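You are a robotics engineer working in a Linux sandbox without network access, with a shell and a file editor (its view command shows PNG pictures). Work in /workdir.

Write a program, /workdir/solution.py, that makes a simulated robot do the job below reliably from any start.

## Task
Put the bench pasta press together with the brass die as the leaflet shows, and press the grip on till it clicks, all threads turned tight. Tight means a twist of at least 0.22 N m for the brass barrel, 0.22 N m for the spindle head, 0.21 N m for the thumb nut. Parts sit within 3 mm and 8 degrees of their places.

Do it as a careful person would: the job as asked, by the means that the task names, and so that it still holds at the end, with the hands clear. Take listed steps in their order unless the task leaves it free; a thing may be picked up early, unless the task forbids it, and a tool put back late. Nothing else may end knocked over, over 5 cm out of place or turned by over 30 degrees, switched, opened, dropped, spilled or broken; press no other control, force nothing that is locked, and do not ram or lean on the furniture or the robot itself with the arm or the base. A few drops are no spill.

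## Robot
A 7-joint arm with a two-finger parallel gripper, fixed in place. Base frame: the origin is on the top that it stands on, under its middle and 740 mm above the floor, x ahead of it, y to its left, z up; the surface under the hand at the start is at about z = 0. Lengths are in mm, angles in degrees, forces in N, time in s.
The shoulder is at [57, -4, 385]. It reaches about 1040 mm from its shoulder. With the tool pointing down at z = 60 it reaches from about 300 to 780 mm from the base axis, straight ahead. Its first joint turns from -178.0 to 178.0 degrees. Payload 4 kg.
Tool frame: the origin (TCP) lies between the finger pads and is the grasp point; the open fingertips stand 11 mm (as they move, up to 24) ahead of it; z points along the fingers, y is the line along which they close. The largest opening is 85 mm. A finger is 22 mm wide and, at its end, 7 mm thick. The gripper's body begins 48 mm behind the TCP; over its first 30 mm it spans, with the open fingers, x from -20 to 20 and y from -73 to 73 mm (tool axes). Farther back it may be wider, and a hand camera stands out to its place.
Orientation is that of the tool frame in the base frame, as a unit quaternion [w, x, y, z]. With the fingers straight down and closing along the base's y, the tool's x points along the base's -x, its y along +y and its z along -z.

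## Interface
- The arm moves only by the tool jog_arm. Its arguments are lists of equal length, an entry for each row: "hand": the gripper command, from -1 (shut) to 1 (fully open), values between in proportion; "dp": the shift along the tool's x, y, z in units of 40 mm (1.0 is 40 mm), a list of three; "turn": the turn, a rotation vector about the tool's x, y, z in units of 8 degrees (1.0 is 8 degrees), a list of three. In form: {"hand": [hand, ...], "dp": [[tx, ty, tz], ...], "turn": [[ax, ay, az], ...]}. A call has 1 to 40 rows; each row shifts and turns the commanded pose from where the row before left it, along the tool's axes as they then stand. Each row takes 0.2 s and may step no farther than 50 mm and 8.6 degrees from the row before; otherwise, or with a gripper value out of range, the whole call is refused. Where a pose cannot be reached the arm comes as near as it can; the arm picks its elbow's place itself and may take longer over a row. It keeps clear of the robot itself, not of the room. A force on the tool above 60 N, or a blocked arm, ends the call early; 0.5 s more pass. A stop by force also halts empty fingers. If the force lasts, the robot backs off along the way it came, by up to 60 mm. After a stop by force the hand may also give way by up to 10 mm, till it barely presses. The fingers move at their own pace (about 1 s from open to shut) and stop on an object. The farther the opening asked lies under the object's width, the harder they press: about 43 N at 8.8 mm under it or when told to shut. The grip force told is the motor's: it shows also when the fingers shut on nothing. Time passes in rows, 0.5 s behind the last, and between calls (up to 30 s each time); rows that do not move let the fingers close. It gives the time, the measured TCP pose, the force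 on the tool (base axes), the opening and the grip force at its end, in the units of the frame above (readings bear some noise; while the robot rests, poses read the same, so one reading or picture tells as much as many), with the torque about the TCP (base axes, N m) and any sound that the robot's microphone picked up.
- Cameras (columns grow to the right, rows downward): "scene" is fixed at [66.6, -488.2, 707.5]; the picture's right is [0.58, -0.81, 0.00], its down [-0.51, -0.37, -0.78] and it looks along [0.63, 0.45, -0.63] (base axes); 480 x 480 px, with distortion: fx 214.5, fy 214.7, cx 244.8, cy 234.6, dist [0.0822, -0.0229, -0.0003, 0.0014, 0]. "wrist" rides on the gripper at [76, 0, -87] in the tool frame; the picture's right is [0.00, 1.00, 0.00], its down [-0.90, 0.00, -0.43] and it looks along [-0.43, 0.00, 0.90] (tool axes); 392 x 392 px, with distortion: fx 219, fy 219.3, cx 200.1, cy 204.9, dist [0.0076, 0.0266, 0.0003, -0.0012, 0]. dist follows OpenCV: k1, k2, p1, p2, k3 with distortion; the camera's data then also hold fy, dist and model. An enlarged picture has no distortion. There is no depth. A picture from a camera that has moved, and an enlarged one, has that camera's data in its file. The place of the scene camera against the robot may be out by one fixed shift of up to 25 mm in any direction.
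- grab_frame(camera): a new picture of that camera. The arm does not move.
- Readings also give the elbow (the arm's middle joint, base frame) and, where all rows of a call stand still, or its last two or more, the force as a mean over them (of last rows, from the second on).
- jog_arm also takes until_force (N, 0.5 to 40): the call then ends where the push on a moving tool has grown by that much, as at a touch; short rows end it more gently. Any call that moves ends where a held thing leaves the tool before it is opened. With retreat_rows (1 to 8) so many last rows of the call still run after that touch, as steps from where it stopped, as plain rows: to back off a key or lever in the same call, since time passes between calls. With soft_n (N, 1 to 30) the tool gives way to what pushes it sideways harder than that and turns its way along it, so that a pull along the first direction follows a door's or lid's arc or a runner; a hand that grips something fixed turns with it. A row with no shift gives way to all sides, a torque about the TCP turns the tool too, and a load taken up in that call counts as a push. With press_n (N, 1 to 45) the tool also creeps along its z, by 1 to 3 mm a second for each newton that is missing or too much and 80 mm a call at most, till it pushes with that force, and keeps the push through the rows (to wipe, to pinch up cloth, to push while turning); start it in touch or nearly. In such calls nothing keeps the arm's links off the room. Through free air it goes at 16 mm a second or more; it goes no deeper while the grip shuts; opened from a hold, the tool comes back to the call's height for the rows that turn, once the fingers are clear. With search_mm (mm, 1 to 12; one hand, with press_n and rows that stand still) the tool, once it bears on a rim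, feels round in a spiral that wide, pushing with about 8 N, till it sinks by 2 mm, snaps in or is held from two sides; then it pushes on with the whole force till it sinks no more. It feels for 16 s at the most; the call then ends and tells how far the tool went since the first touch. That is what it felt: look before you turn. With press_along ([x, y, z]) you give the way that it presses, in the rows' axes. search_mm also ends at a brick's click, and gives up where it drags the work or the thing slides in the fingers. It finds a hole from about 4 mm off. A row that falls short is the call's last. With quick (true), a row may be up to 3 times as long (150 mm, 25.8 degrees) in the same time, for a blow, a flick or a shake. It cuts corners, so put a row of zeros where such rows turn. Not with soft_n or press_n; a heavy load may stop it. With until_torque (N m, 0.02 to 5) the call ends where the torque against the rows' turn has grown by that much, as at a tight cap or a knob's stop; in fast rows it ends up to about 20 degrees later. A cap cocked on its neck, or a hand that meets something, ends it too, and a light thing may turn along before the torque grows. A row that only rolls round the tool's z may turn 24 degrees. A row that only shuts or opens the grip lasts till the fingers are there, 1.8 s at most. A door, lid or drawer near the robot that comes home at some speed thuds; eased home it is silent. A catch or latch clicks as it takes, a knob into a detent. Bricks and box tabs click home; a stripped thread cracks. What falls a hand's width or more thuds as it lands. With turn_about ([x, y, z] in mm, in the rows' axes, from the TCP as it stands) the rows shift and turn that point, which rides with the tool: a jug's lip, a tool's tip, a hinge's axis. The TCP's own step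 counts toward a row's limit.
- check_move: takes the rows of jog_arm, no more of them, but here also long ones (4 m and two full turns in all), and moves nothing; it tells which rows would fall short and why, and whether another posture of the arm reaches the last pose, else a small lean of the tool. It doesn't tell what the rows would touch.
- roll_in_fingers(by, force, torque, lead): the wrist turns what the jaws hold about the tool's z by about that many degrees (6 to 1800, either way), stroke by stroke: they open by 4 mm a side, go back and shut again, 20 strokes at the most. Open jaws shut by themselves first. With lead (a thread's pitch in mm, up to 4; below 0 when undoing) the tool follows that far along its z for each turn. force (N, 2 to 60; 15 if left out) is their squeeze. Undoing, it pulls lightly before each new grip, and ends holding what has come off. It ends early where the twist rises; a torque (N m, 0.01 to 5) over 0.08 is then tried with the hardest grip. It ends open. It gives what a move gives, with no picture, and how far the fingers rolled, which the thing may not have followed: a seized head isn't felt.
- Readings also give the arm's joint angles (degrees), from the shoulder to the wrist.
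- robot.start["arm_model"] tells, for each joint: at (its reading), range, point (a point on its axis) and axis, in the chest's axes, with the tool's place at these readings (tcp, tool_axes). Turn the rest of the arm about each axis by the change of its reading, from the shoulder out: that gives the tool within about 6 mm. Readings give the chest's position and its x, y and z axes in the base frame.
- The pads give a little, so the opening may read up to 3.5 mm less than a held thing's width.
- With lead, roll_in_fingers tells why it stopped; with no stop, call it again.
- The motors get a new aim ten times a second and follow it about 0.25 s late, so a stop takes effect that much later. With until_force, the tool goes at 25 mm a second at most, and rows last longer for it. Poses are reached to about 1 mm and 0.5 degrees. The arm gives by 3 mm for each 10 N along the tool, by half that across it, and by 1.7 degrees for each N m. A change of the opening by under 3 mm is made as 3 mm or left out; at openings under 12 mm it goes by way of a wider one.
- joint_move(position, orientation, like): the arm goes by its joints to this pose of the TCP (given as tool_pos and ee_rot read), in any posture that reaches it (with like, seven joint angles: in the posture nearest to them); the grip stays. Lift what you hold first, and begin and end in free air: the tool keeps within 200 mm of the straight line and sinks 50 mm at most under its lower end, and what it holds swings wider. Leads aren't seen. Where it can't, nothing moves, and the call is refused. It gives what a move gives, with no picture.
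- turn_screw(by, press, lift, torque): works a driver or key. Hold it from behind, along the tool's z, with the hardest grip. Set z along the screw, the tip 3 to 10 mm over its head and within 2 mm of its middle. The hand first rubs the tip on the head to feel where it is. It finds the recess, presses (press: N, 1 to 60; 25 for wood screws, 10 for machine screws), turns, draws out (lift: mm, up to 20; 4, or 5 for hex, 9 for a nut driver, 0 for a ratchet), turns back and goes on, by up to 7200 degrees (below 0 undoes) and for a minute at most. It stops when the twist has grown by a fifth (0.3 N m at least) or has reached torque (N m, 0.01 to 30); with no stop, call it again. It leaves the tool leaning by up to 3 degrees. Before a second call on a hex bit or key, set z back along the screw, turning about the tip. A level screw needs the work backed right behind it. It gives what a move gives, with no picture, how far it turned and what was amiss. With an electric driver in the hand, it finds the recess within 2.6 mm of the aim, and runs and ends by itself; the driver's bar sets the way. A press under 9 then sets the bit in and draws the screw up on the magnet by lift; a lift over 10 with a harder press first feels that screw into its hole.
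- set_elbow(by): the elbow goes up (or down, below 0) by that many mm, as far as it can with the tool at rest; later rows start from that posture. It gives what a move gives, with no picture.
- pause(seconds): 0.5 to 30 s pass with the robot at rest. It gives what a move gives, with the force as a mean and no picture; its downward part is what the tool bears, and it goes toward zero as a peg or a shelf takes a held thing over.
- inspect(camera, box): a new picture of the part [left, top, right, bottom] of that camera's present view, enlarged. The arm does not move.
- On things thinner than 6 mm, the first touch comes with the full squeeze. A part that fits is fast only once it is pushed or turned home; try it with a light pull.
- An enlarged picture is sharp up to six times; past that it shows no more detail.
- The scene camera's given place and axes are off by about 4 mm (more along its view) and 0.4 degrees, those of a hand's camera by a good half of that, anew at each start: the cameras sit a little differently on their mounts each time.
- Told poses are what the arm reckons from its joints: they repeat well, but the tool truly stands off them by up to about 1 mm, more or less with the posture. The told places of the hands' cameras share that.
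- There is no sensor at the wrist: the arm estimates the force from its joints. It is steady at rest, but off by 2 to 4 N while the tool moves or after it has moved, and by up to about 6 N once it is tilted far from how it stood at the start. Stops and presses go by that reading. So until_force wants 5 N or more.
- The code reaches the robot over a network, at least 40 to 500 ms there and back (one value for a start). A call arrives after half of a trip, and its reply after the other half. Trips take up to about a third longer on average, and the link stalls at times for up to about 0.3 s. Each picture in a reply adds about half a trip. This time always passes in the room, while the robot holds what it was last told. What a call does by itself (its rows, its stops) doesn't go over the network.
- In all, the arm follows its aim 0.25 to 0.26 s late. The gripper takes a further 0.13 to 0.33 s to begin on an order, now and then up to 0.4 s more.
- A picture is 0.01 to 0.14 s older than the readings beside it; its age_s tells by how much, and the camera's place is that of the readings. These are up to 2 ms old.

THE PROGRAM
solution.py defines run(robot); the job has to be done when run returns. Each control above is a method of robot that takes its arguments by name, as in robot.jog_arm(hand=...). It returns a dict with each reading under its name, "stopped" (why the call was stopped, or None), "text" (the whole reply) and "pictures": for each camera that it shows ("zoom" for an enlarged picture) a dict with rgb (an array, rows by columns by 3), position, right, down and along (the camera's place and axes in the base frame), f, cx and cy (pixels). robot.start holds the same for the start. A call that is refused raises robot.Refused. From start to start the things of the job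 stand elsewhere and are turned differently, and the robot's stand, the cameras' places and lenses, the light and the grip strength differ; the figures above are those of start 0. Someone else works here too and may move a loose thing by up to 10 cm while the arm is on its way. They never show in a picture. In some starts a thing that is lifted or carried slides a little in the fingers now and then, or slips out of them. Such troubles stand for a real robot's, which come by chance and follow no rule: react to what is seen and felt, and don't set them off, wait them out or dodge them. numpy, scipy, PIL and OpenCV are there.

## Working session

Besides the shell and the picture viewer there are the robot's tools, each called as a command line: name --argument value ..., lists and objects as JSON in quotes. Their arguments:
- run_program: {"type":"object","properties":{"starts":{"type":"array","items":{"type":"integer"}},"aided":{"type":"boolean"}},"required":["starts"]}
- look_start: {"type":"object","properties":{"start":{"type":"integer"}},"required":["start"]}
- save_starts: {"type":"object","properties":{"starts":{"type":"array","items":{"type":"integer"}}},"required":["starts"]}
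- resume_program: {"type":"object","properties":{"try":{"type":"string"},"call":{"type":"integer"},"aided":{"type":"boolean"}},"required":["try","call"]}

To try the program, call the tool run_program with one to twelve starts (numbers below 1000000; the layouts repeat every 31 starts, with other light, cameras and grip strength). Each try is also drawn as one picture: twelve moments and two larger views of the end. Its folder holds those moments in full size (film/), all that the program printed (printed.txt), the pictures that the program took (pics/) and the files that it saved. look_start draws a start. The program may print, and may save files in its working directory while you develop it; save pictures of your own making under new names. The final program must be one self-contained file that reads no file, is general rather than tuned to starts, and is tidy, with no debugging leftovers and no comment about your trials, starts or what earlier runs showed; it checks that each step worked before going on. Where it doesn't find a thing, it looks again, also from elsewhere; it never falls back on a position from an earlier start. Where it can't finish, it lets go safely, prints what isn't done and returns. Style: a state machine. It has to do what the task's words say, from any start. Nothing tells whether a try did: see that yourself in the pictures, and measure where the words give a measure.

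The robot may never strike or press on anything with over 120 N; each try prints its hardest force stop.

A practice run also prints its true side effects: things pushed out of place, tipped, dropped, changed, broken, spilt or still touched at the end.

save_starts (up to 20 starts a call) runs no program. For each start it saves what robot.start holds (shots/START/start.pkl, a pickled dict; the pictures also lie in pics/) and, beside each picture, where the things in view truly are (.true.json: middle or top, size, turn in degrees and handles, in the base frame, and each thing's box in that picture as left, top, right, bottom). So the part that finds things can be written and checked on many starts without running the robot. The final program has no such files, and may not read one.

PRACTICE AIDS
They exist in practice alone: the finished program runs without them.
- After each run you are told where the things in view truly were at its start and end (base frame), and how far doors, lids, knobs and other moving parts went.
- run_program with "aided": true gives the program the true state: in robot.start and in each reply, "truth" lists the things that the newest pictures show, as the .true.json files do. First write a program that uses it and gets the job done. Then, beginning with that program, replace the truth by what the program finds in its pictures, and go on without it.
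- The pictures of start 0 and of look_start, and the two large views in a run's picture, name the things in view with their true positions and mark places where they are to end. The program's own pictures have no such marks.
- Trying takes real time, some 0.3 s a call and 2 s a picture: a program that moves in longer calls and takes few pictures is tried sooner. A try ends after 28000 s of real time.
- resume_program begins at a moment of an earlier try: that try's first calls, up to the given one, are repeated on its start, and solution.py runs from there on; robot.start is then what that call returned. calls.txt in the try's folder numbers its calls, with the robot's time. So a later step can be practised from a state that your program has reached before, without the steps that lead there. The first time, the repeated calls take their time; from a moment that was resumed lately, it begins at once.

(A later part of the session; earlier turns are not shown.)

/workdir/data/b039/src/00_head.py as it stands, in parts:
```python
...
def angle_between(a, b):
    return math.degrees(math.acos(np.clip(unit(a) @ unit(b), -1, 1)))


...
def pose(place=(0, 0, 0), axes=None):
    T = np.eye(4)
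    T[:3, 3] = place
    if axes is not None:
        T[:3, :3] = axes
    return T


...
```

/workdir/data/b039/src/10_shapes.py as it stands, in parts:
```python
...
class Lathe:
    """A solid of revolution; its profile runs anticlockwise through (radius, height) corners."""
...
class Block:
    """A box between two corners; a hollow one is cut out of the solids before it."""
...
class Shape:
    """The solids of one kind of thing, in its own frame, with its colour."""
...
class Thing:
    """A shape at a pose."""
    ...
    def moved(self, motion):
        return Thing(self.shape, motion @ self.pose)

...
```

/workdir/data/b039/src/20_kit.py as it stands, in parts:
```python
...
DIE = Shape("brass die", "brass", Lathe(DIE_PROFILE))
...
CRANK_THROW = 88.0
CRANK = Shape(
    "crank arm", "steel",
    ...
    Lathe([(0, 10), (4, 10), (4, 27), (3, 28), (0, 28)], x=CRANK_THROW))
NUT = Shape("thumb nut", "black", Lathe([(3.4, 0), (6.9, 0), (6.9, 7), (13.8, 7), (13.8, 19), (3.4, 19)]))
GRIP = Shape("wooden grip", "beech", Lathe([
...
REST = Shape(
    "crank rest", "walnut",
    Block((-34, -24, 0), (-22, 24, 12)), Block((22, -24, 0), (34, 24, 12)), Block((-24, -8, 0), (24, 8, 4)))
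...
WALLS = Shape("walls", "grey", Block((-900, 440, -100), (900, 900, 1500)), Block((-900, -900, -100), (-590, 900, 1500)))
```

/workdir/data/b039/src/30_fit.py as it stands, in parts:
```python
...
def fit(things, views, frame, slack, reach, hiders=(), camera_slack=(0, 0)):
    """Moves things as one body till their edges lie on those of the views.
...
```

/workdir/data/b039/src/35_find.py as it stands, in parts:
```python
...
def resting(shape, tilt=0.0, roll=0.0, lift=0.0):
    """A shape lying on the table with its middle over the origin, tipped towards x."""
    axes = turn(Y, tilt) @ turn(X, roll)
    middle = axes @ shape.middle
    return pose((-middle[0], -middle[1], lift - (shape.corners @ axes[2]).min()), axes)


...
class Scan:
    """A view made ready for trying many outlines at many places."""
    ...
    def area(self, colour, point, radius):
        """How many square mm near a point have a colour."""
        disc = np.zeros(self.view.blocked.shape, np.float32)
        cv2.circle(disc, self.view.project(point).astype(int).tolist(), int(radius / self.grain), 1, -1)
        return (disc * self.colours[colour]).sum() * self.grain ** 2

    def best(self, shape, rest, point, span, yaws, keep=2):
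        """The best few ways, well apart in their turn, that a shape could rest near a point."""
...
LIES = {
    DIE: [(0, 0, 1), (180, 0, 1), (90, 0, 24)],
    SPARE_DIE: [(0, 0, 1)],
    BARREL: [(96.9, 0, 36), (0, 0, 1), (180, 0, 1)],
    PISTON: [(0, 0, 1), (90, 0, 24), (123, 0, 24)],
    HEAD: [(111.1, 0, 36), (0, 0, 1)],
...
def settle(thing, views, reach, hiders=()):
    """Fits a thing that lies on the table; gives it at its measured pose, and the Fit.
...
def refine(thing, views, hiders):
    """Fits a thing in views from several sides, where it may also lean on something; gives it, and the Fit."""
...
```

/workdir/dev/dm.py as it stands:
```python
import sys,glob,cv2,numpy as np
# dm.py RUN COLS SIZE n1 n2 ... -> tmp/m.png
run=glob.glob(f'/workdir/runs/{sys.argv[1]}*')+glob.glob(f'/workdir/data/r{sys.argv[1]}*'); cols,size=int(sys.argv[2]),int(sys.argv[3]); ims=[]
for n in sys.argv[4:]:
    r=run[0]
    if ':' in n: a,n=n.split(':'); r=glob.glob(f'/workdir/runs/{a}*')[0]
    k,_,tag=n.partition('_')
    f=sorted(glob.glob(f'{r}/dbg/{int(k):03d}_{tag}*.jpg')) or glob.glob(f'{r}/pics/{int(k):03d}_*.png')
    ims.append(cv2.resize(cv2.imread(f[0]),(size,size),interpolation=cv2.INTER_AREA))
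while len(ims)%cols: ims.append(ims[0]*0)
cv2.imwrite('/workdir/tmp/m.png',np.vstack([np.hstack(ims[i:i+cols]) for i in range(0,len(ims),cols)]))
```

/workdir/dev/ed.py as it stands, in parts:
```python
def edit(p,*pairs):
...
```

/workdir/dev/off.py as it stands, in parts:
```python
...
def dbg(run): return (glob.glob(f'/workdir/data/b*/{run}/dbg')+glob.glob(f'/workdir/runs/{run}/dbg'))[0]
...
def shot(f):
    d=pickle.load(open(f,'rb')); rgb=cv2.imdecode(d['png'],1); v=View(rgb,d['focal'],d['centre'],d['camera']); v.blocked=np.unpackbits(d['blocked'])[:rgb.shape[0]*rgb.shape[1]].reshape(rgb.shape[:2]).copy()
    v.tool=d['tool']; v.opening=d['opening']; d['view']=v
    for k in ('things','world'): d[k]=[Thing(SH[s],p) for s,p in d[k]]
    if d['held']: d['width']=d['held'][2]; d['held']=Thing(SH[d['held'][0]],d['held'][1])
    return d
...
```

View /workdir/tmp/m.png

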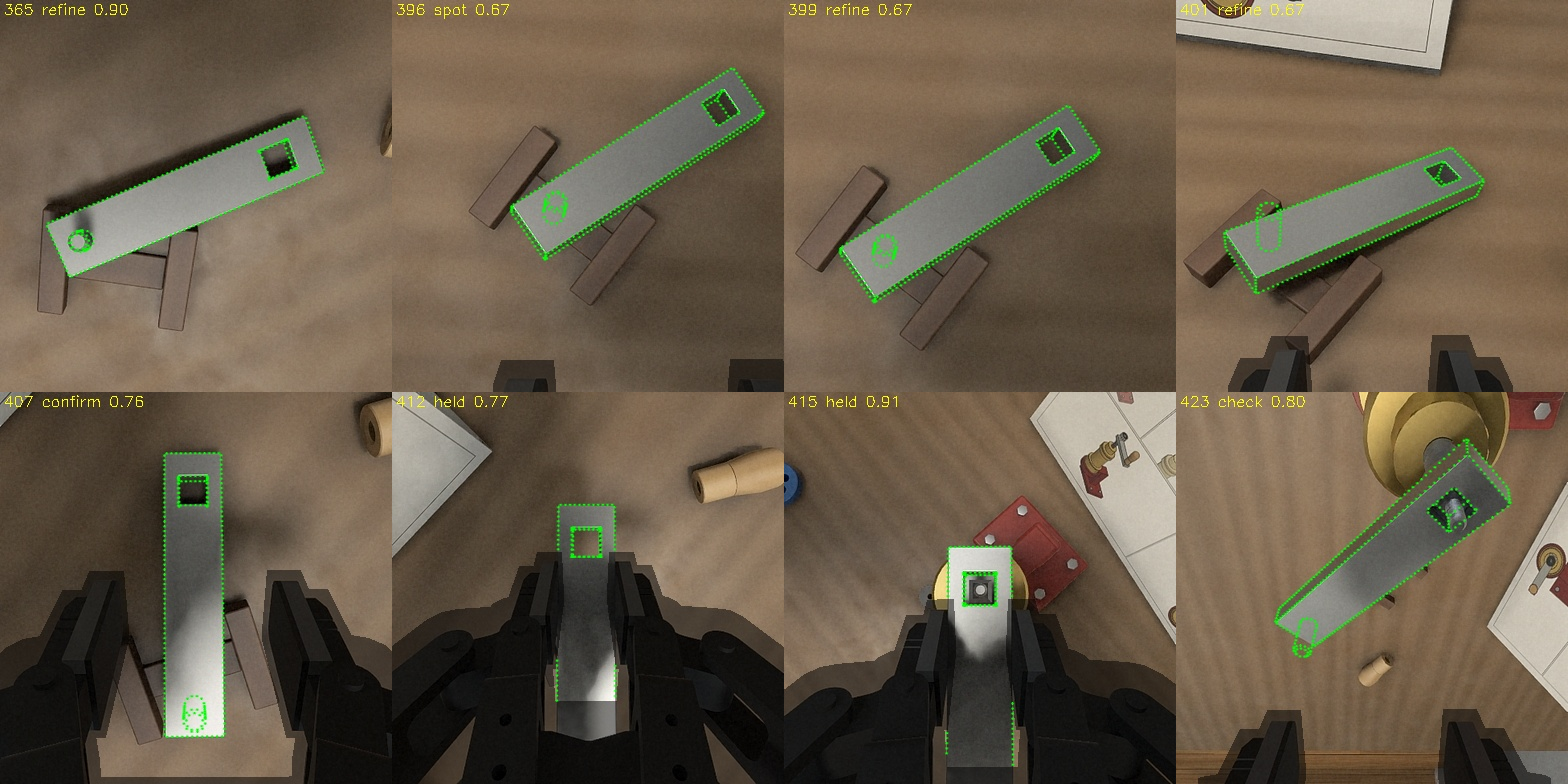

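```bash
cd /workdir; L=data/b039/039_start160/log.txt; grep -v '^>>' $L | awk '/===== MOUNT 0/{f=1} /===== RECOVER 1 t 25/{f=0} f' | cut -c1-150 | head -90; ls data/b039/039_start160/dbg | grep jpg | tr '\n' ' '
```

```text
===== MOUNT 0 t 101.3 call 47
SETBACK the arm was stopped on its way: the held thing left the tool; the commanded pose is now the measured one
===== RECOVER 0 t 105.1 call 49
===== SURVEY 0 t 109.7 call 51
spot 54 brass die score 0.91 len 570
spot 54 [315.4 314.   15. ] ('brass die', array([318. , 314.9,   9. ]), 0.91, 292)
spot 55 piston score 0.69 len 562
spot 55 [340.  238.9  15. ] ('piston', array([339.3, 239.3,  21. ]), 0.69, 163)
spot 56 wooden grip score 0.89 len 207
spot 56 [535.8 336.4  15. ] ('wooden grip', array([533. , 336.1,  12.8]), 0.89, 100)
spot 57 thumb nut score 0.0 len 0
spot 57 [558.4  92.2  15. ] None
spot 58 thumb nut score 1.0 len 95
spot 58 [465.  253.6  15. ] ('thumb nut', array([457. , 258.5,   9.5]), 1.0, 57)
spot 59 thumb nut score 0.0 len 0
spot 59 [366.8 307.1   0. ] None
===== LOCATE 0 t 116.5 call 59
spot 62 brass die score 0.81 len 581
spot 62 [316.3 313.5  15. ] ('brass die', array([318.4, 314.6,   9. ]), 0.81, 240)
spot 63 piston score 0.69 len 570
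spot 63 [339.9 237.4  15. ] ('piston', array([339.8, 239. ,  21. ]), 0.69, 164)
spot 64 brass die score 0.83 len 585
spot 64 [269.2 355.7  15. ] ('brass die', array([318.4, 314.7,   9. ]), 0.83, 251)
refine 65 brass die score 0.58 len 1174 [318.2 314.6   9. ] 180
refine 67 brass die score 0.58 len 1174 [318.2 314.6   9. ] 180
===== TAKE 0 t 131.0 call 67
plan PARK 3.3 w 53 open 75.0 lean 60 pitch 120 [10.6 -0.  -3.6] 1.8 0.0
confirm 73 brass die score 0.62 len 590 [-0.  -0.5 -0.5] [-0.3 -0.5  0. ] 0.62
held 78 brass die score 0.74 len 531 ([0.74, 0.73, 0.73, 0.73, 0.73], 5) [0.9 1.4] [302.3 286.9  80.1]
===== PARK 0 t 158.9 call 78
held 84 brass die score 0.74 len 530 ([0.71, 0.7, 0.74, 0.73, 0.7], 5) [1.8 0.7] [415.8  11.7  73.7]
===== LOCATE 0 t 183.0 call 88
spot 91 thumb nut score 0.0 len 0
spot 91 [400.5  21.7  15. ] None
spot 92 thumb nut score 0.0 len 0
spot 92 [408.3  18.8  26.5] None
SETBACK the brass die is no longer where it was
===== RECOVER 0 t 185.8 call 92
===== SURVEY 0 t 190.4 call 93
spot 96 piston score 0.84 len 560
spot 96 [339.3 239.9  15. ] ('piston', array([339.3, 240.6,  21. ]), 0.84, 249)
spot 97 crank arm score 0.84 len 597
spot 97 [583.  104.4  15. ] ('crank arm', array([601.8, 116.8,  14. ]), 0.84, 261)
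spot 98 thumb nut score 0.0 len 0
spot 98 [403.5  20.4  15. ] None
spot 99 thumb nut score 0.0 len 0
spot 99 [408.3  18.8   0. ] None
spot 102 [795.1 334.8  15. ] ('spindle head', array([789.2, 304.1,  19.2]), 0.58, 208)
spot 103 [ 76.1 539.2  15. ] ('brass barrel', array([ 79.9, 508.9,  33. ]), 0.67, 271)
spot 104 [130.5 220.3  15. ] ('blue die', array([119.3, 210.3,   9. ]), 0.75, 118)
spot 105 [534.2 336.2  15. ] ('wooden grip', array([532.6, 336.5,  12.8]), 0.91, 107)
spot 106 [455.4 258.8  15. ] ('thumb nut', array([456.7, 258.8,   9.5]), 0.92, 94)
spot 109 [402.6  13.2  15. ] None
spot 112 [406.3  13.5  15. ] None
spot 113 [997.9 -42.4  15. ] None
spot 116 [408.7   8.   15. ] None
spot 117 [332.1 314.8  15. ] None
spot 120 [403.8   4.6  15. ] None
spot 129 [475.7 374.9  15. ] None
spot 132 [122.   53.4  15. ] None
spot 133 [-57.8 254.7  15. ] None
spot 137 [684.3 609.1  15. ] None
SETBACK the brass die is nowhere on the table
012_cal.jpg 014_leaflet.jpg 027_rest.jpg 035_spot.jpg 036_spot.jpg 037_refine.jpg 039_refine.jpg 042_confirm.jpg 047_held.jpg 054_spot.jpg 055_spot.jpg 056_spot.jpg 057_spot.jpg 058_spot.jpg 059_spot.jpg 062_spot.jpg 063_spot.jpg 064_spot.jpg 065_refine.jpg 067_refine.jpg 073_confirm.jpg 078_held.jpg 084_held.jpg 091_spot.jpg 092_spot.jpg 096_spot.jpg 097_spot.jpg 098_spot.jpg 099_spot.jpg 140_check.jpg 142_check.jpg 147_check.jpg 151_spot.jpg 152_spot.jpg 153_spot.jpg 154_spot.jpg 155_spot.jpg 156_spot.jpg 157_spot.jpg 196_check.jpg 198_check.jpg 203_check.jpg 207_spot.jpg 208_spot.jpg 209_spot.jpg 210_spot.jpg 211_spot.jpg 212_spot.jpg 213_spot.jpg 252_check.jpg 254_check.jpg 259_check.jpg 263_spot.jpg 264_spot.jpg 265_spot.jpg 266_spot.jpg 267_spot.jpg 268_spot.jpg 269_spot.jpg 310_check.jpg 312_check.jpg 317_check.jpg 321_spot.jpg 322_spot.jpg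 323_spot.jpg 324_spot.jpg 325_spot.jpg 326_spot.jpg 327_spot.jpg 366_check.jpg 368_check.jpg 373_check.jpg 377_spot.jpg 378_spot.jpg 379_spot.jpg 380_spot.jpg 381_spot.jpg 382_spot.jpg 383_spot.jpg 422_check.jpg 424_check.jpg 429_check.jpg 
```

```bash
cd /workdir; python dev/dm.py 039_start160 4 392 54_spot 65_refine 67_refine 84_held 91_spot 92_spot 98_spot 99_spot; cat > tmp/t.py <<'E'
import sys; sys.path.insert(0,'dev')
from off import *
for n in ('091','092','098','099'):
    d=shot(dbg('039_start160')+f'/{n}_spot.pkl'); v=d['view']; p=d['things'][0].place
    scan=Scan(v,p,1.0); print(n,'area',scan.area('brass',p,45))
    for lie in LIES[DIE]:
        for like,g in scan.best(DIE,resting(DIE,*lie[:2]),p,36,np.arange(lie[2])*360/lie[2]):
            t,r=settle(g,[v],3); t2,r2=refine(g,[v],()); print('  ',lie,round(like,2),round(r.score,2),t.middle,t.axis*100,'free',round(r2.score,2),t2.middle,round(angle_between(t2.axis,Z)))
E
python tmp/t.py
```

```text
091 area 1590.0289705096516
   (0, 0, 1) 0.65 0.18 [396.6  28.2   9. ] [  0.   0. 100.] free 0.18 [396.6  28.2   9. ] 0
   (180, 0, 1) 0.6 0.16 [398.8  25.9   9. ] [   0.   -0. -100.] free 0.18 [403.3  21.9  16.5] 162
   (90, 0, 24) 0.96 0.4 [403.1  20.7  26.5] [-69.9  71.5  -0. ] free 0.76 [404.4  19.2  27.3] 97
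   (90, 0, 24) 0.89 0.39 [400.6  23.3  26.5] [ 69.6 -71.8   0. ] free 0.51 [403.   21.2  28.9] 80
092 area 1445.740403612851
   (0, 0, 1) 0.66 0.21 [393.4  25.8   9. ] [  0.  -0. 100.] free 0.17 [396.5  28.4   9. ] 0
   (180, 0, 1) 0.59 0.14 [400.6  24.    9. ] [  -0.    0. -100.] free 0.19 [403.5  21.9  16.4] 162
   (90, 0, 24) 0.96 0.43 [403.2  20.7  26.5] [-69.8  71.6  -0. ] free 0.76 [404.4  19.3  27.3] 97
   (90, 0, 24) 0.91 0.43 [400.5  23.3  26.5] [ 69.9 -71.5   0. ] free 0.53 [402.8  21.3  28.2] 80
098 area 1160.2383280771653
   (0, 0, 1) 0.41 0.12 [392.3  27.8   9. ] [ -0.  -0. 100.] free 0.12 [392.3  27.8   9. ] 0
   (180, 0, 1) 0.4 0.13 [401.9  31.3   9. ] [  -0.   -0. -100.] free 0.08 [399.3  33.3   9. ] 180
   (90, 0, 24) 0.9 0.45 [402.7  20.9  26.5] [-70.2  71.2  -0. ] free 0.65 [404.3  19.3  27.3] 97
   (90, 0, 24) 0.74 0.39 [398.5  25.1  26.5] [ 70.6 -70.8   0. ] free 0.43 [402.3  21.2  26.5] 77
099 area 1261.3206878961453
   (0, 0, 1) 0.42 0.12 [392.2  28.1   9. ] [  0.  -0. 100.] free 0.12 [390.9  26.5   9. ] 0
   (180, 0, 1) 0.41 0.09 [412.1  14.6   9. ] [   0.    0. -100.] free 0.09 [410.6  13.3   9. ] 180
   (90, 0, 24) 0.91 0.44 [402.7  20.9  26.5] [-70.5  70.9  -0. ] free 0.64 [404.2  19.2  27.3] 97
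   (90, 0, 24) 0.79 0.39 [398.5  25.1  26.5] [ 70.6 -70.8   0. ] free 0.39 [398.5  25.1  26.5] 90
```

View /workdir/tmp/m.png

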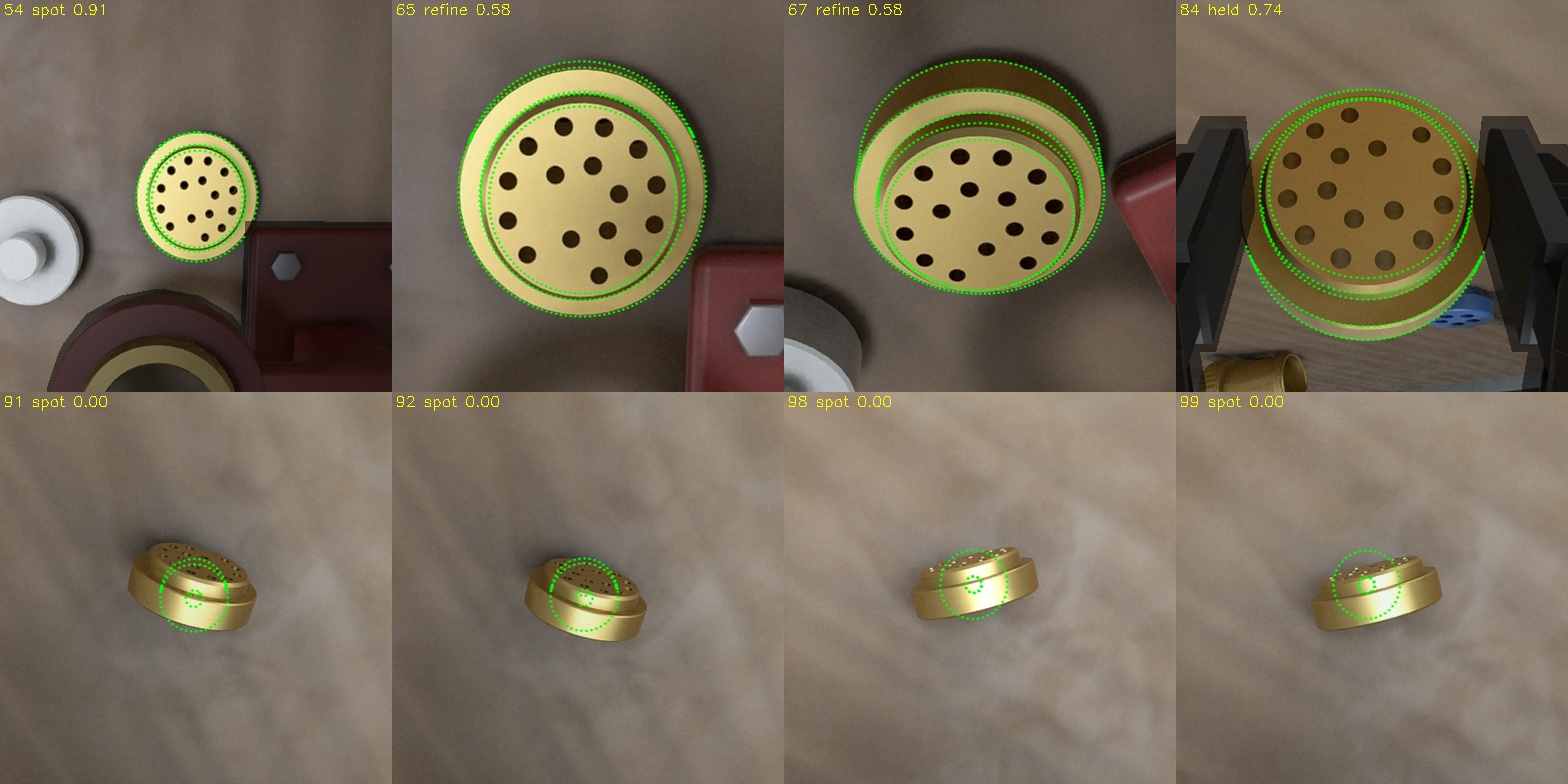

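```bash
cd /workdir
cat src/10_shapes.py; cat src/60_plan.py
```

```text
# ---------------------------------------------------------------- solids

class Lathe:
    """A solid of revolution; its profile runs anticlockwise through (radius, height) corners."""

    CELL = 0.25
    hollow = False

    def __init__(self, profile, x=0.0, groove=None):
        self.profile, self.groove = np.array(profile, float), groove
        self.origin = np.array([x, 0.0, 0.0])
        self.steps = np.roll(self.profile, -1, 0) - self.profile
        self.normals = unit(self.steps[:, ::-1] * [1, -1])
        self.low = np.array([0.0, self.profile[:, 1].min() - 2])
        self.high = self.profile.max(0) + 2
        self.table = self._distance_table()

    def _distance_table(self):
        ranges = [np.arange(a, b + self.CELL, self.CELL) for a, b in zip(self.low, self.high)]
        grid = np.stack(np.meshgrid(*ranges, indexing="ij"), -1)
        nearest = np.full(grid.shape[:2], np.inf)
        inside = np.zeros(grid.shape[:2], bool)
        for corner, step in zip(self.profile, self.steps):
            if corner[0] == 0 and step[0] == 0:
                continue
            offset = grid - corner
            share = np.clip(offset @ step / (step @ step), 0, 1)
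            nearest = np.minimum(nearest, np.linalg.norm(offset - share[..., None] * step, axis=-1))
            if step[1]:
                level = (offset[..., 1] >= 0) != (offset[..., 1] >= step[1])
                inside ^= level & (offset[..., 0] < offset[..., 1] * step[0] / step[1])
        return np.where(inside, -nearest, nearest)

    def distance(self, points):
        r = np.hypot(points[..., 0] - self.origin[0], points[..., 1])
        z = points[..., 2]
        r_in, z_in = np.minimum(r, self.high[0]), np.clip(z, self.low[1], self.high[1])
        near = self.table[(r_in / self.CELL + 0.5).astype(int), ((z_in - self.low[1]) / self.CELL + 0.5).astype(int)]
        beyond = np.hypot(r - r_in, z - z_in)
        return np.where(beyond > 0, np.hypot(near - 2, beyond + 2), near)

    def edges(self, eye, spacing):
        """Points and tangents of the rims and flanks that may show from the eye."""
        eye = eye - self.origin
        far, side = math.hypot(eye[0], eye[1]) + 1e-6, math.atan2(eye[1], eye[0])
        rows = []
        for corner, step, normal, before in zip(self.profile, self.steps, self.normals, np.roll(self.normals, 1, 0)):
            r, z = corner
            if r > 0:
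                angles = 2 * np.pi * spread_over(2 * np.pi * r, spacing)
                sight = np.column_stack([far * np.cos(angles - side) - r, np.full(len(angles), eye[2] - z)])
                front, front_before = sight @ normal > 0, sight @ before > 0
                shown = front | front_before if normal @ before < 0.8 else front != front_before
                rows += [(a, r, z, 0, 1, 0) for a in angles[shown]]
            length = math.hypot(*step)
            if normal[0] > 0.1 and length > spacing / 2:
                graze = (r - normal[1] * (eye[2] - z) / normal[0]) / far
                if abs(graze) < 1:
                    rows += [(side + sign * math.acos(graze), r + s * step[0], z + s * step[1], step[0], 0, step[1])
                             for sign in (-1, 1) for s in spread_over(length, spacing)]
        if self.groove:
            r, z = self.groove
            angles = 2 * np.pi * spread_over(2 * np.pi * r, spacing)
            rows += [(a, r, z + 0.4 * (-1) ** k, 0, 1, 0) for k, a in enumerate(angles) if far * math.cos(a - side) > 1.2 * r]
        angle, r, z, outward, around, upward = np.reshape(rows, (-1, 6)).T
        c, s = np.cos(angle), np.sin(angle)
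        tangents = np.column_stack([outward * c - around * s, outward * s + around * c, upward])
        return np.column_stack([r * c, r * s, z]) + self.origin, unit(tangents)

    def hulls(self):
        """Sets of points whose convex hulls together cover the solid."""
        ring = np.array([heading(a) for a in range(0, 360, 20)])
        return [np.vstack([ring * r + Z * z for r, z in (corner, corner + step)]) + self.origin
                for corner, step in zip(self.profile, self.steps) if step[1] > 0]


class Block:
    """A box between two corners; a hollow one is cut out of the solids before it."""

    def __init__(self, low, high, hollow=False):
        self.middle = (np.array(low, float) + high) / 2
        self.half = np.abs(np.array(high, float) - low) / 2
        self.hollow = hollow

    def distance(self, points):
        x, y, z = (np.abs(points[..., k] - self.middle[k]) - self.half[k] for k in range(3))
        outside = np.sqrt(np.maximum(x, 0) ** 2 + np.maximum(y, 0) ** 2 + np.maximum(z, 0) ** 2)
        return outside + np.minimum(np.maximum(np.maximum(x, y), z), 0)

    def edges(self, eye, spacing):
        points, tangents = [], []
        for k in range(3):
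            along = 2 * spread_over(2 * self.half[k], spacing) - 1
            for signs in ((0, 1, 1), (0, 1, -1), (0, -1, 1), (0, -1, -1)):
                corner = np.roll(signs, k)
                if self.hollow or np.any((eye - self.middle) * corner > self.half):
                    points.append(self.middle + self.half * (corner + np.outer(along, np.eye(3)[k])))
                    tangents.append(np.tile(np.eye(3)[k], (len(along), 1)))
        return np.vstack(points), np.vstack(tangents)

    def hulls(self):
        return [self.middle + self.half * (2 * np.array(list(np.ndindex(2, 2, 2))) - 1)]


class Link:
    """A bar with round ends between two (y, z) pivots; it serves for masks alone."""

    hollow = False

    def __init__(self, first, second, half_width, radius):
        ring = np.array([heading(a)[:2] * radius for a in range(0, 360, 30)])
        self.points = np.array([(x, *p) for x in (-half_width, half_width) for end in (first, second) for p in ring + end])

    def hulls(self):
        return [self.points]


class Shape:
    """The solids of one kind of thing, in its own frame, with its colour."""

    def __init__(self, name, colour, *solids):
        self.name, self.colour, self.solids = name, colour, solids
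        self.hulls = [hull for solid in solids if not solid.hollow for hull in solid.hulls()]
        self.corners = np.vstack(self.hulls)
        self.middle = (self.corners.min(0) + self.corners.max(0)) / 2
        self.height = self.corners[:, 2].max()
        self.radius = np.linalg.norm(self.corners - self.middle, axis=1).max()

    def distance(self, points):
        result = np.inf
        for solid in self.solids:
            d = solid.distance(points)
            result = np.maximum(result, -d) if solid.hollow else np.minimum(result, d)
        return result


@dataclass(eq=False)
class Thing:
    """A shape at a pose."""

    shape: Shape
    pose: np.ndarray

    @property
    def place(self):
        return self.pose[:3, 3]

    @property
    def axis(self):
        return self.pose[:3, 2]

    @property
    def middle(self):
        return carry(self.pose, self.shape.middle)

    def moved(self, motion):
        return Thing(self.shape, motion @ self.pose)

    def distance(self, points, within=0.0):
        """Distances to the surface; those over `within` may come out too small."""
        offset = points - self.middle
        result = np.sqrt(np.einsum("...i,...i", offset, offset)) - self.shape.radius
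        near = result < within
        result[near] = self.shape.distance(carry(inverse(self.pose), points[near]))
        return result


def in_sight(points, eye, things, step=2.5):
    """Which of some points none of the things hides from the eye."""
    seen = np.ones(len(points), bool)
    sights = unit(eye - points)
    for thing in things:
        along = ((thing.middle - points) * sights).sum(1)
        aside = np.linalg.norm(thing.middle - points - along[:, None] * sights, axis=1)
        near = seen & (aside < thing.shape.radius) & (along > -thing.shape.radius)
        if near.any():
            far = min(along[near].max() + thing.shape.radius, np.linalg.norm(eye - points[near], axis=1).min())
            steps = np.append([0.8, 1.6], np.arange(max(3, along[near].min() - thing.shape.radius), far, step))
            seen[near] = thing.distance(points[near, None] + sights[near, None] * steps[:, None]).min(1) > -0.25
    return seen


def outline(things, eye, spacing, hiders=()):
    """Points and tangents of the edges of some things that neither they nor the hiders keep from the eye."""
    points, tangents = [], []
    for thing in things:
        local_eye = carry(inverse(thing.pose), eye)
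        for solid in thing.shape.solids:
            p, t = solid.edges(local_eye, spacing)
            points.append(carry(thing.pose, p))
            tangents.append(t @ thing.pose[:3, :3].T)
    points, tangents = np.vstack(points), np.vstack(tangents)
    seen = in_sight(points, eye, [*things, *hiders], max(2.5, spacing / 2))
    return points[seen], tangents[seen]


# ---------------------------------------------------------------- planning grasps

STAND_OFF = 55.0
LIFT = 30.0
PUSH = 55.0
BEST_REACH = 520.0
DOWN = axes_from(-Z, -X)


@dataclass(eq=False)
class Hold:
    """The tool's pose in a part's frame and the width between the pads; `sway` adds to the cost if the part lies."""

    tool: np.ndarray
    width: float
    cost: float = 0.0
    sway: float = 0.0

    def spun(self, angle):
        return replace(self, tool=pose(axes=turn(Z, angle)) @ self.tool)

    def doubted(self, failed):
        """This hold, dearer for each of some failed holds that leaned alike."""
        return replace(self, cost=self.cost + 1.5 * sum(self.tool[2, :3] @ other.tool[2, :3] > 0.95 for other in failed))

    def level(self, tools, slope):
        """At which tool poses the jaws are level enough to take or leave the part; those on its faces may stand in any way."""
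        return (np.abs(tools[:, 2, 1]) < slope) | (abs(self.tool[2, 1]) > 0.9)

    def depths(self, points):
        """How far inside the outline of the pads some points of the part lie."""
        x, _, z = carry(inverse(self.tool), points).T
        behind = fingertip(self.width) - z
        return np.min([PAD_WIDTH / 2 - np.abs(x), behind, PAD_LENGTH - behind], axis=0)


def hold_at(point, width, bite, pitch=0.0):
    """The hold with a point `bite` behind the fingertips, the tool leaning by `pitch` from the part's axis."""
    axes = turn(Y, pitch) @ DOWN
    return Hold(pose(point - axes[:, 2] * (fingertip(width) - bite), axes), width)


def clear_of_part(shape, holds):
    """Those of some holds of one width in which the hand touches the part with the pads alone."""
    if not holds:
        return []
    part, width = [Thing(shape, pose(Z * 1000))], holds[0].width
    tools = part[0].pose @ np.array([hold.tool for hold in holds])
    knuckles = hand_balls(width)[hand_balls(width)[:, 3] >= 7]
    free = (hand_room(tools, width + 4, part) > 1) & (clearance(place_balls(tools, knuckles), knuckles[:, 3], part) > 4)
    for back in (0, 15, 30):
        free &= hand_room(tools @ pose(-Z * back), min(width + 12, WIDEST), part) > 3
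    return [hold for hold, ok in zip(holds, free) if ok]


def round_holds(shape, seats, balance, weight):
    """The sound holds on a round part; a seat is a stretch (low, high, width) that the pads can bear on."""
    holds = []
    for low, high, width in seats:
        line = np.arange(low + 0.5, high)[:, None] * Z
        for pitch in range(-180, 180, 10):
            for bite in (2, 5, 8, 12, 17):
                found = []
                for height in np.arange(low - 6, high + 7, 2.5):
                    hold = hold_at(Z * height, width, bite, pitch)
                    depths = hold.depths(line)
                    contact = line[depths > 0.5, 2]
                    if len(contact) >= 7 and depths.max() >= 4:
                        hides_seat = angle_between(carry(hold.tool, CAMERA_PLACE), Z) < 18
                        hold.cost = 12 / len(contact) + 3 / depths.max() + 0.3 * hides_seat
                        hold.sway = (weight * (contact.mean() - balance) / len(contact) / 8) ** 2
                        found.append(hold)
                found = clear_of_part(shape, [hold for hold in found if hold.sway < 5])
                if found:
                    holds += dict.fromkeys([min(found, key=lambda hold: hold.cost + hold.sway),
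                                            found[0], found[len(found) // 2], found[-1]])
    return holds


def crank_holds():
    """The sound holds across the crank's width, which bear a push best near its hole, and those across its thickness."""
    flank = np.array([(x, 0, z) for x in range(-15, 100, 2) for z in (1, 3, 5, 7, 9)], float)
    holds = []
    for x in (18, 30, 44, 60, 74):
        for pitch in range(-180, 180, 15):
            for bite in (2, 4, 7):
                hold = hold_at(np.array([x, 0, 5]), 24, bite, pitch)
                area = 4 * np.count_nonzero(hold.depths(flank) >= 0)
                for side, doubt in ((0, 0), (180, 0.3)):
                    holds.append(Hold(hold.tool @ pose(axes=turn(Z, side)), 24, 100 / area + x / 50 + doubt))
    on_faces = [Hold(pose((x, 0, 5), turn(X, roll)) @ hold_at(Z * 0, 10, 2, pitch).spun(side).tool, 10, 1 + x / 50)
                for x in (44, 56, 68) for roll in (-90, 90) for pitch in (0, -20, 20, -40, 40) for side in (0, 180)]
    return clear_of_part(CRANK, holds) + clear_of_part(CRANK, on_faces)


# For each round part: the stretches that the pads can bear on, the height of its centre of weight, and its weight in N.
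SEATS = {
    DIE: ([(6, 17.5, 53)], 10, 2.5), BARREL: ([(28, 96, 54.8)], 38, 4), PISTON: ([(20, 42, 18), (2, 19, 47)], 14, 0.6),
    HEAD: ([(17.5, 37.6, 39), (0, 16, 64.8), (38, 66.5, 14)], 24, 4), NUT: ([(7, 19, 27.6)], 12, 0.2),
    GRIP: ([(30, 50, 26.5)], 28, 0.2)}


@cache
def holds_on(shape):
    """The holds in which a part can be mounted."""
    return crank_holds() if shape is CRANK else round_holds(shape, *SEATS[shape])


@cache
def carrying_holds_on(shape):
    """The holds in which a part can be moved on the table; the crank can also be taken by its pin."""
    if shape is not CRANK:
        return holds_on(shape)
    on_pin = [Hold(pose(X * CRANK_THROW) @ hold_at(Z * 22, 8, bite, pitch).spun(side).tool, 8, 3 + abs(heading(side)[0]))
              for pitch, bite in ((0, 8), (-20, 5), (20, 5), (-40, 2), (40, 2)) for side in range(0, 360, 30)]
    return holds_on(CRANK) + clear_of_part(CRANK, on_pin)


@dataclass
class Reach:
    """A way to take hold of a thing or to let go of it."""

    tool: np.ndarray
    posture: np.ndarray
    opening: float
    cost: float


@dataclass
class Transfer:
    """How a part is taken so that it can be set down again."""

    hold: Hold
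    take: Reach
    cost: float


@dataclass
class Push:
    """Where the shut fingers go behind a thing, and the shift with which they push it along."""

    tool: np.ndarray
    posture: np.ndarray
    shift: np.ndarray
    cost: float


def unhandiness(points):
    """How far points on the table lie outside the band that the arm reaches best, or towards the post that bars its way."""
    x, y = points[..., 0], points[..., 1]
    return np.maximum(np.abs(np.hypot(x, y) - BEST_REACH) - 120, 0) + np.maximum(150 - x, 0) * (y > 0)


def lean_cost(tools):
    """Nothing for a tool that points down, one for a level one, and much more for one that points up."""
    return (1 + tools[..., 2, 2]) ** 2 + 10 * np.maximum(tools[..., 2, 2] - 0.2, 0)


class Planner:
    """Chooses grasps and set-downs that the arm can reach among the things about."""

    def __init__(self, model, things):
        self.model, self.things = model, things

    def reaches(self, tools, width, start):
        """For each tool pose the best Reach from a posture, or None; the hand must be free to back out, the arm also to rise."""
        result = [None] * len(tools)
        above_table = lambda at, wide: np.minimum(hand_room(at, wide, []), hand_room(at @ pose(-Z * STAND_OFF), wide, [])) > 3.5
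        live = np.flatnonzero(above_table(tools, width))
        room, opening = np.full(len(live), -np.inf), np.zeros(len(live))
        for wide in np.minimum(width + np.array([22, 11]), WIDEST):
            tight = np.flatnonzero(room < 6)
            at = tools[live[tight]]
            free = np.min([hand_room(at @ pose(-Z * STAND_OFF * share), wide, self.things, table=False)
                           for share in (0, 0.3, 0.6, 1)], axis=0)
            better = above_table(at, wide) & (free > room[tight] + 1)
            room[tight[better]], opening[tight[better]] = free[better], wide
        live, opening, room = live[room > 2], opening[room > 2], room[room > 2]
        q, index = self.model.postures(tools[live])
        if not len(q):
            return result
        at = tools[live][index]
        strain = self.model.strain(q)
        for way in (at @ pose(-Z * STAND_OFF), pose(Z * LIFT) @ at):
            moved, good = self.model.polish(q, way[:, :3, 3], way[:, :3, :3], 3)
            good &= (self.model.margin(moved).min(1) > 4) & (arm_room(self.model, moved, self.things) > 10)
            strain = np.where(good, np.maximum(strain, self.model.strain(moved)), np.inf)
        strain[(arm_room(self.model, q, self.things) < 15) | (self_room(self.model, q) < 30)] = np.inf
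        cost = strain + 1.5 * np.maximum(1 - room[index] / 14, 0) ** 2 + 0.3 * (opening[index] < width + 15)
        cost += np.abs(q - start).max(1) / 300
        for k in np.argsort(-cost):
            if np.isfinite(cost[k]):
                result[live[index[k]]] = Reach(at[k], q[k], opening[index[k]], cost[k] + lean_cost(at[k]))
        return result

    @staticmethod
    def hold_cost(thing, hold):
        return hold.cost + hold.sway * (1 - max(thing.axis[2], 0) ** 2)

    def take(self, thing, hold, start, shunned):
        """The best way to take a thing with a hold, turned round the thing's axis if it is round; or None."""
        spins = [hold] if thing.shape is CRANK else [hold.spun(angle) for angle in range(0, 360, 15)]
        tools = thing.pose @ np.array([spun.tool for spun in spins])
        usable = np.flatnonzero(hold.level(tools, 0.45) & (tools[:, 2, 2] < -0.1))
        found = [(spins[k], reach) for k, reach in zip(usable, self.reaches(tools[usable], hold.width, start)) if reach]
        for _, reach in found:
            alike = [np.linalg.norm(reach.tool[:3, 3] - tool[:3, 3]) < 12 and abs(reach.tool[:3, 1] @ tool[:3, 1]) > 0.9
                     for tool in shunned]
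            reach.cost += self.hold_cost(thing, hold) + 3 * reach.tool[2, 1] ** 2 + 2 * sum(alike)
        return min(found, key=lambda entry: entry[1].cost, default=None)

    def set_down(self, hold, goals, start):
        """The best Reach that leaves a held part at one of some poses, or None."""
        tools = goals @ hold.tool
        reaches = self.reaches(tools[hold.level(tools, 0.2)], hold.width, start)
        return min(filter(None, reaches), key=lambda reach: reach.cost, default=None)

    def transfer(self, thing, holds, goals, start, shunned):
        """The cheapest Transfer found that takes a thing to one of some poses, or None."""
        spins = np.array([pose(axes=turn(Z, angle)) for angle in range(0, 1 if thing.shape is CRANK else 360, 15)])

        def least_lean(poses, hold):
            tools = (poses @ hold.tool).reshape(-1, 4, 4)
            tools = tools[hold.level(tools, 0.45)]
            tools = tools[np.argsort(lean_cost(tools), kind="stable")[:24:3]]
            free = hand_room(tools, min(hold.width + 11, WIDEST), self.things) > 2
            return lean_cost(tools[free]).min(initial=np.inf)

        bounds = [self.hold_cost(thing, hold) + least_lean(thing.pose @ spins, hold) + least_lean(goals, hold) for hold in holds]
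        best = None
        for k in np.argsort(bounds):
            if bounds[k] >= (best.cost - 0.7 if best else np.inf):
                break
            taken = self.take(thing, holds[k], start, shunned)
            leave = taken and self.set_down(taken[0], goals, taken[1].posture)
            if leave and (best is None or taken[1].cost + leave.cost < best.cost):
                best = Transfer(*taken, taken[1].cost + leave.cost)
        return best

    def push(self, thing, start):
        """The best Push with the shut fingers that moves a thing towards open room and easy reach, or None."""
        skin, options = carry(thing.pose, thing.shape.corners), []
        axes = np.array([turn(Z, side) @ turn(Y, lean) @ turn(Z, roll) @ DOWN for lean in (0, 20, 40, 55, 68)
                         for side in range(0, 360 if lean else 90, 30) for roll in range(0, 360, 90)])
        balls = hand_balls(0)
        tools = np.array([pose(-R[:, 2] * fingertip(0), R) for R in axes])
        tools[:, 2, 3] += 4 - (place_balls(tools, balls)[..., 2] - balls[:, 3])[:, balls[:, 3] < 6.5].min(1)
        for way in map(heading, range(0, 360, 20)):
            rooms = clearance(skin + np.linspace(0, PUSH, 5)[:, None, None] * way, 0.0, self.things, 70.0)
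            gain = (rooms[-1] - rooms[0]) / 20 + (unhandiness(thing.middle) - unhandiness(thing.middle + PUSH * way)) / 30
            if rooms.min() < min(rooms[0], 3) - 1 or gain < 0.1:
                continue
            behind = pose(thing.middle * [1, 1, 0] + way * (((skin - thing.middle) @ way).min() - 16)) @ tools
            shift = way * (PUSH + 10)
            for motion in (pose(), pose(-Z * STAND_OFF / 2), pose(-Z * STAND_OFF)):
                behind = behind[hand_room(behind @ motion, 0, [thing, *self.things]) > 2.5]
            for share in (0.3, 0.6, 1):
                behind = behind[hand_room(pose(shift * share) @ behind, 0, self.things) > 2.5]
            q, index = self.model.postures(behind)
            if len(q):
                end, good = self.model.polish(q, behind[index, :3, 3] + shift, behind[index, :3, :3])
                good &= (self.model.margin(end).min(1) > 4) & (self_room(self.model, q) > 30)
                good &= np.minimum(arm_room(self.model, q, self.things), arm_room(self.model, end, self.things)) > 15
                costs = self.model.effort(q, start) + lean_cost(behind[index]) - gain
                options += [Push(behind[index[k]], q[k], shift, costs[k]) for k in np.flatnonzero(good)]
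        return min(options, key=lambda push: push.cost, default=None)


def viewpoints(point, distance, slant):
    """Tool poses whose camera sees a point clear of the fingers, with how far each is from the distance and slant asked."""
    tools, misses = [], []
    for side in range(0, 360, 30):
        for lean in (-50, -38, -25, -12, 0, 12, 25, 38, 50):
            for aside in (2, 13, 24):
                for far in (distance, distance + 70, distance + 160):
                    axes = turn(Z, side) @ turn(Y, aside - lean) @ DOWN
                    eye = point + far * turn(Z, side) @ turn(Y, -lean) @ Z
                    tools.append(pose(eye - axes @ CAMERA_PLACE, axes))
                    misses.append(abs(abs(lean) - slant) / 12 + (far - distance) / 80 + abs(aside - 13) / 60)
    return np.array(tools), np.array(misses)
```

```bash
cd /workdir; python - <<'E'
import sys; sys.path.insert(0,'dev')
from ed import edit
edit('20_kit.py',
('CRANK = Shape(','NUT = Shape'),
'''PIN = Shape("crank's pin", "steel", Lathe([(0, 10), (4, 10), (4, 27), (3, 28), (0, 28)], x=CRANK_THROW))
CRANK = Shape(
    "crank arm", "steel",
    Block((-16, -12, 0), (100, 12, 10)), Block((-6.2, -6.2, -0.01), (6.2, 6.2, 10.01), hollow=True), *PIN.solids)
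''')
E
dev/build.sh; cat > tmp/t.py <<'E'
import sys; sys.path.insert(0,'dev')
from off import *
import itertools
def pin(c,views,hid):
    p=Thing(PIN,c.pose); return fit([p],views,pose(p.middle),[.7,.7,.5,0,0,0],.7,[c,*hid])
for tag in ('refine','check'):
  out=[]
  for run in sorted(glob.glob('data/b03[5-9]/03*')):
    ds=[(f,shot(f)) for f in sorted(glob.glob(run+f'/dbg/*_{tag}.pkl'))]
    ds=[(f,d) for f,d in ds if d['things'][0].shape is CRANK]
    for k,g in itertools.groupby(ds,key=lambda e:e[1]['things'][0].pose.tobytes()):
        g=list(g); c=g[0][1]['things'][0]; hid=[t for t in g[0][1]['world'] if t.shape not in (CRANK,WALLS,REST)]
        r=pin(c,[d['view'] for _,d in g],hid)
        ghost=c.moved(pose(-c.pose[:3,0]*40)); r2=pin(ghost,[d['view'] for _,d in g],hid)
        out.append((round(r.score,2),round(r.length),round(r2.score,2),run[-3:]+':'+g[0][0].split('/')[-1][:3],round(angle_between(c.axis,Z))))
  out.sort(); print(tag,len(out),out[:14],'ghost max',sorted(o[2] for o in out)[-5:])
E
python tmp/t.py
```

```text
refine 62 [(0.0, 0, 0.0, '114:313', 170), (0.12, 134, 0.01, '164:399', 13), (0.54, 176, 0.05, '147:253', 0), (0.58, 183, 0.05, '131:235', 0), (0.6, 50, 0.06, '140:273', 7), (0.62, 119, 0.03, '161:241', 7), (0.62, 163, 0.0, 't93:285', 0), (0.69, 143, 0.0, '153:265', 20), (0.69, 145, 0.03, '142:240', 0), (0.71, 166, 0.03, '159:247', 0), (0.71, 180, 0.0, '110:267', 0), (0.73, 174, 0.05, '137:252', 0), (0.75, 183, 0.04, '149:240', 0), (0.76, 173, 0.06, '166:250', 0)] ghost max [0.06, 0.07, 0.09, 0.09, 0.13]
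check 47 [(0.02, 65, 0.08, '164:423', 8), (0.51, 90, 0.0, 't93:305', 8), (0.54, 90, 0.01, '151:247', 8), (0.59, 72, 0.01, '144:296', 8), (0.6, 90, 0.0, '161:261', 8), (0.61, 69, 0.09, '131:259', 8), (0.61, 88, 0.0, '156:264', 7), (0.62, 90, 0.0, '140:298', 7), (0.63, 88, 0.09, '149:260', 8), (0.64, 71, 0.07, '154:256', 7), (0.64, 74, 0.0, '101:261', 8), (0.65, 71, 0.09, '136:427', 7), (0.68, 65, 0.0, '146:291', 9), (0.68, 70, 0.0, '107:269', 8)] ghost max [0.09, 0.1, 0.1, 0.13, 0.13]
```

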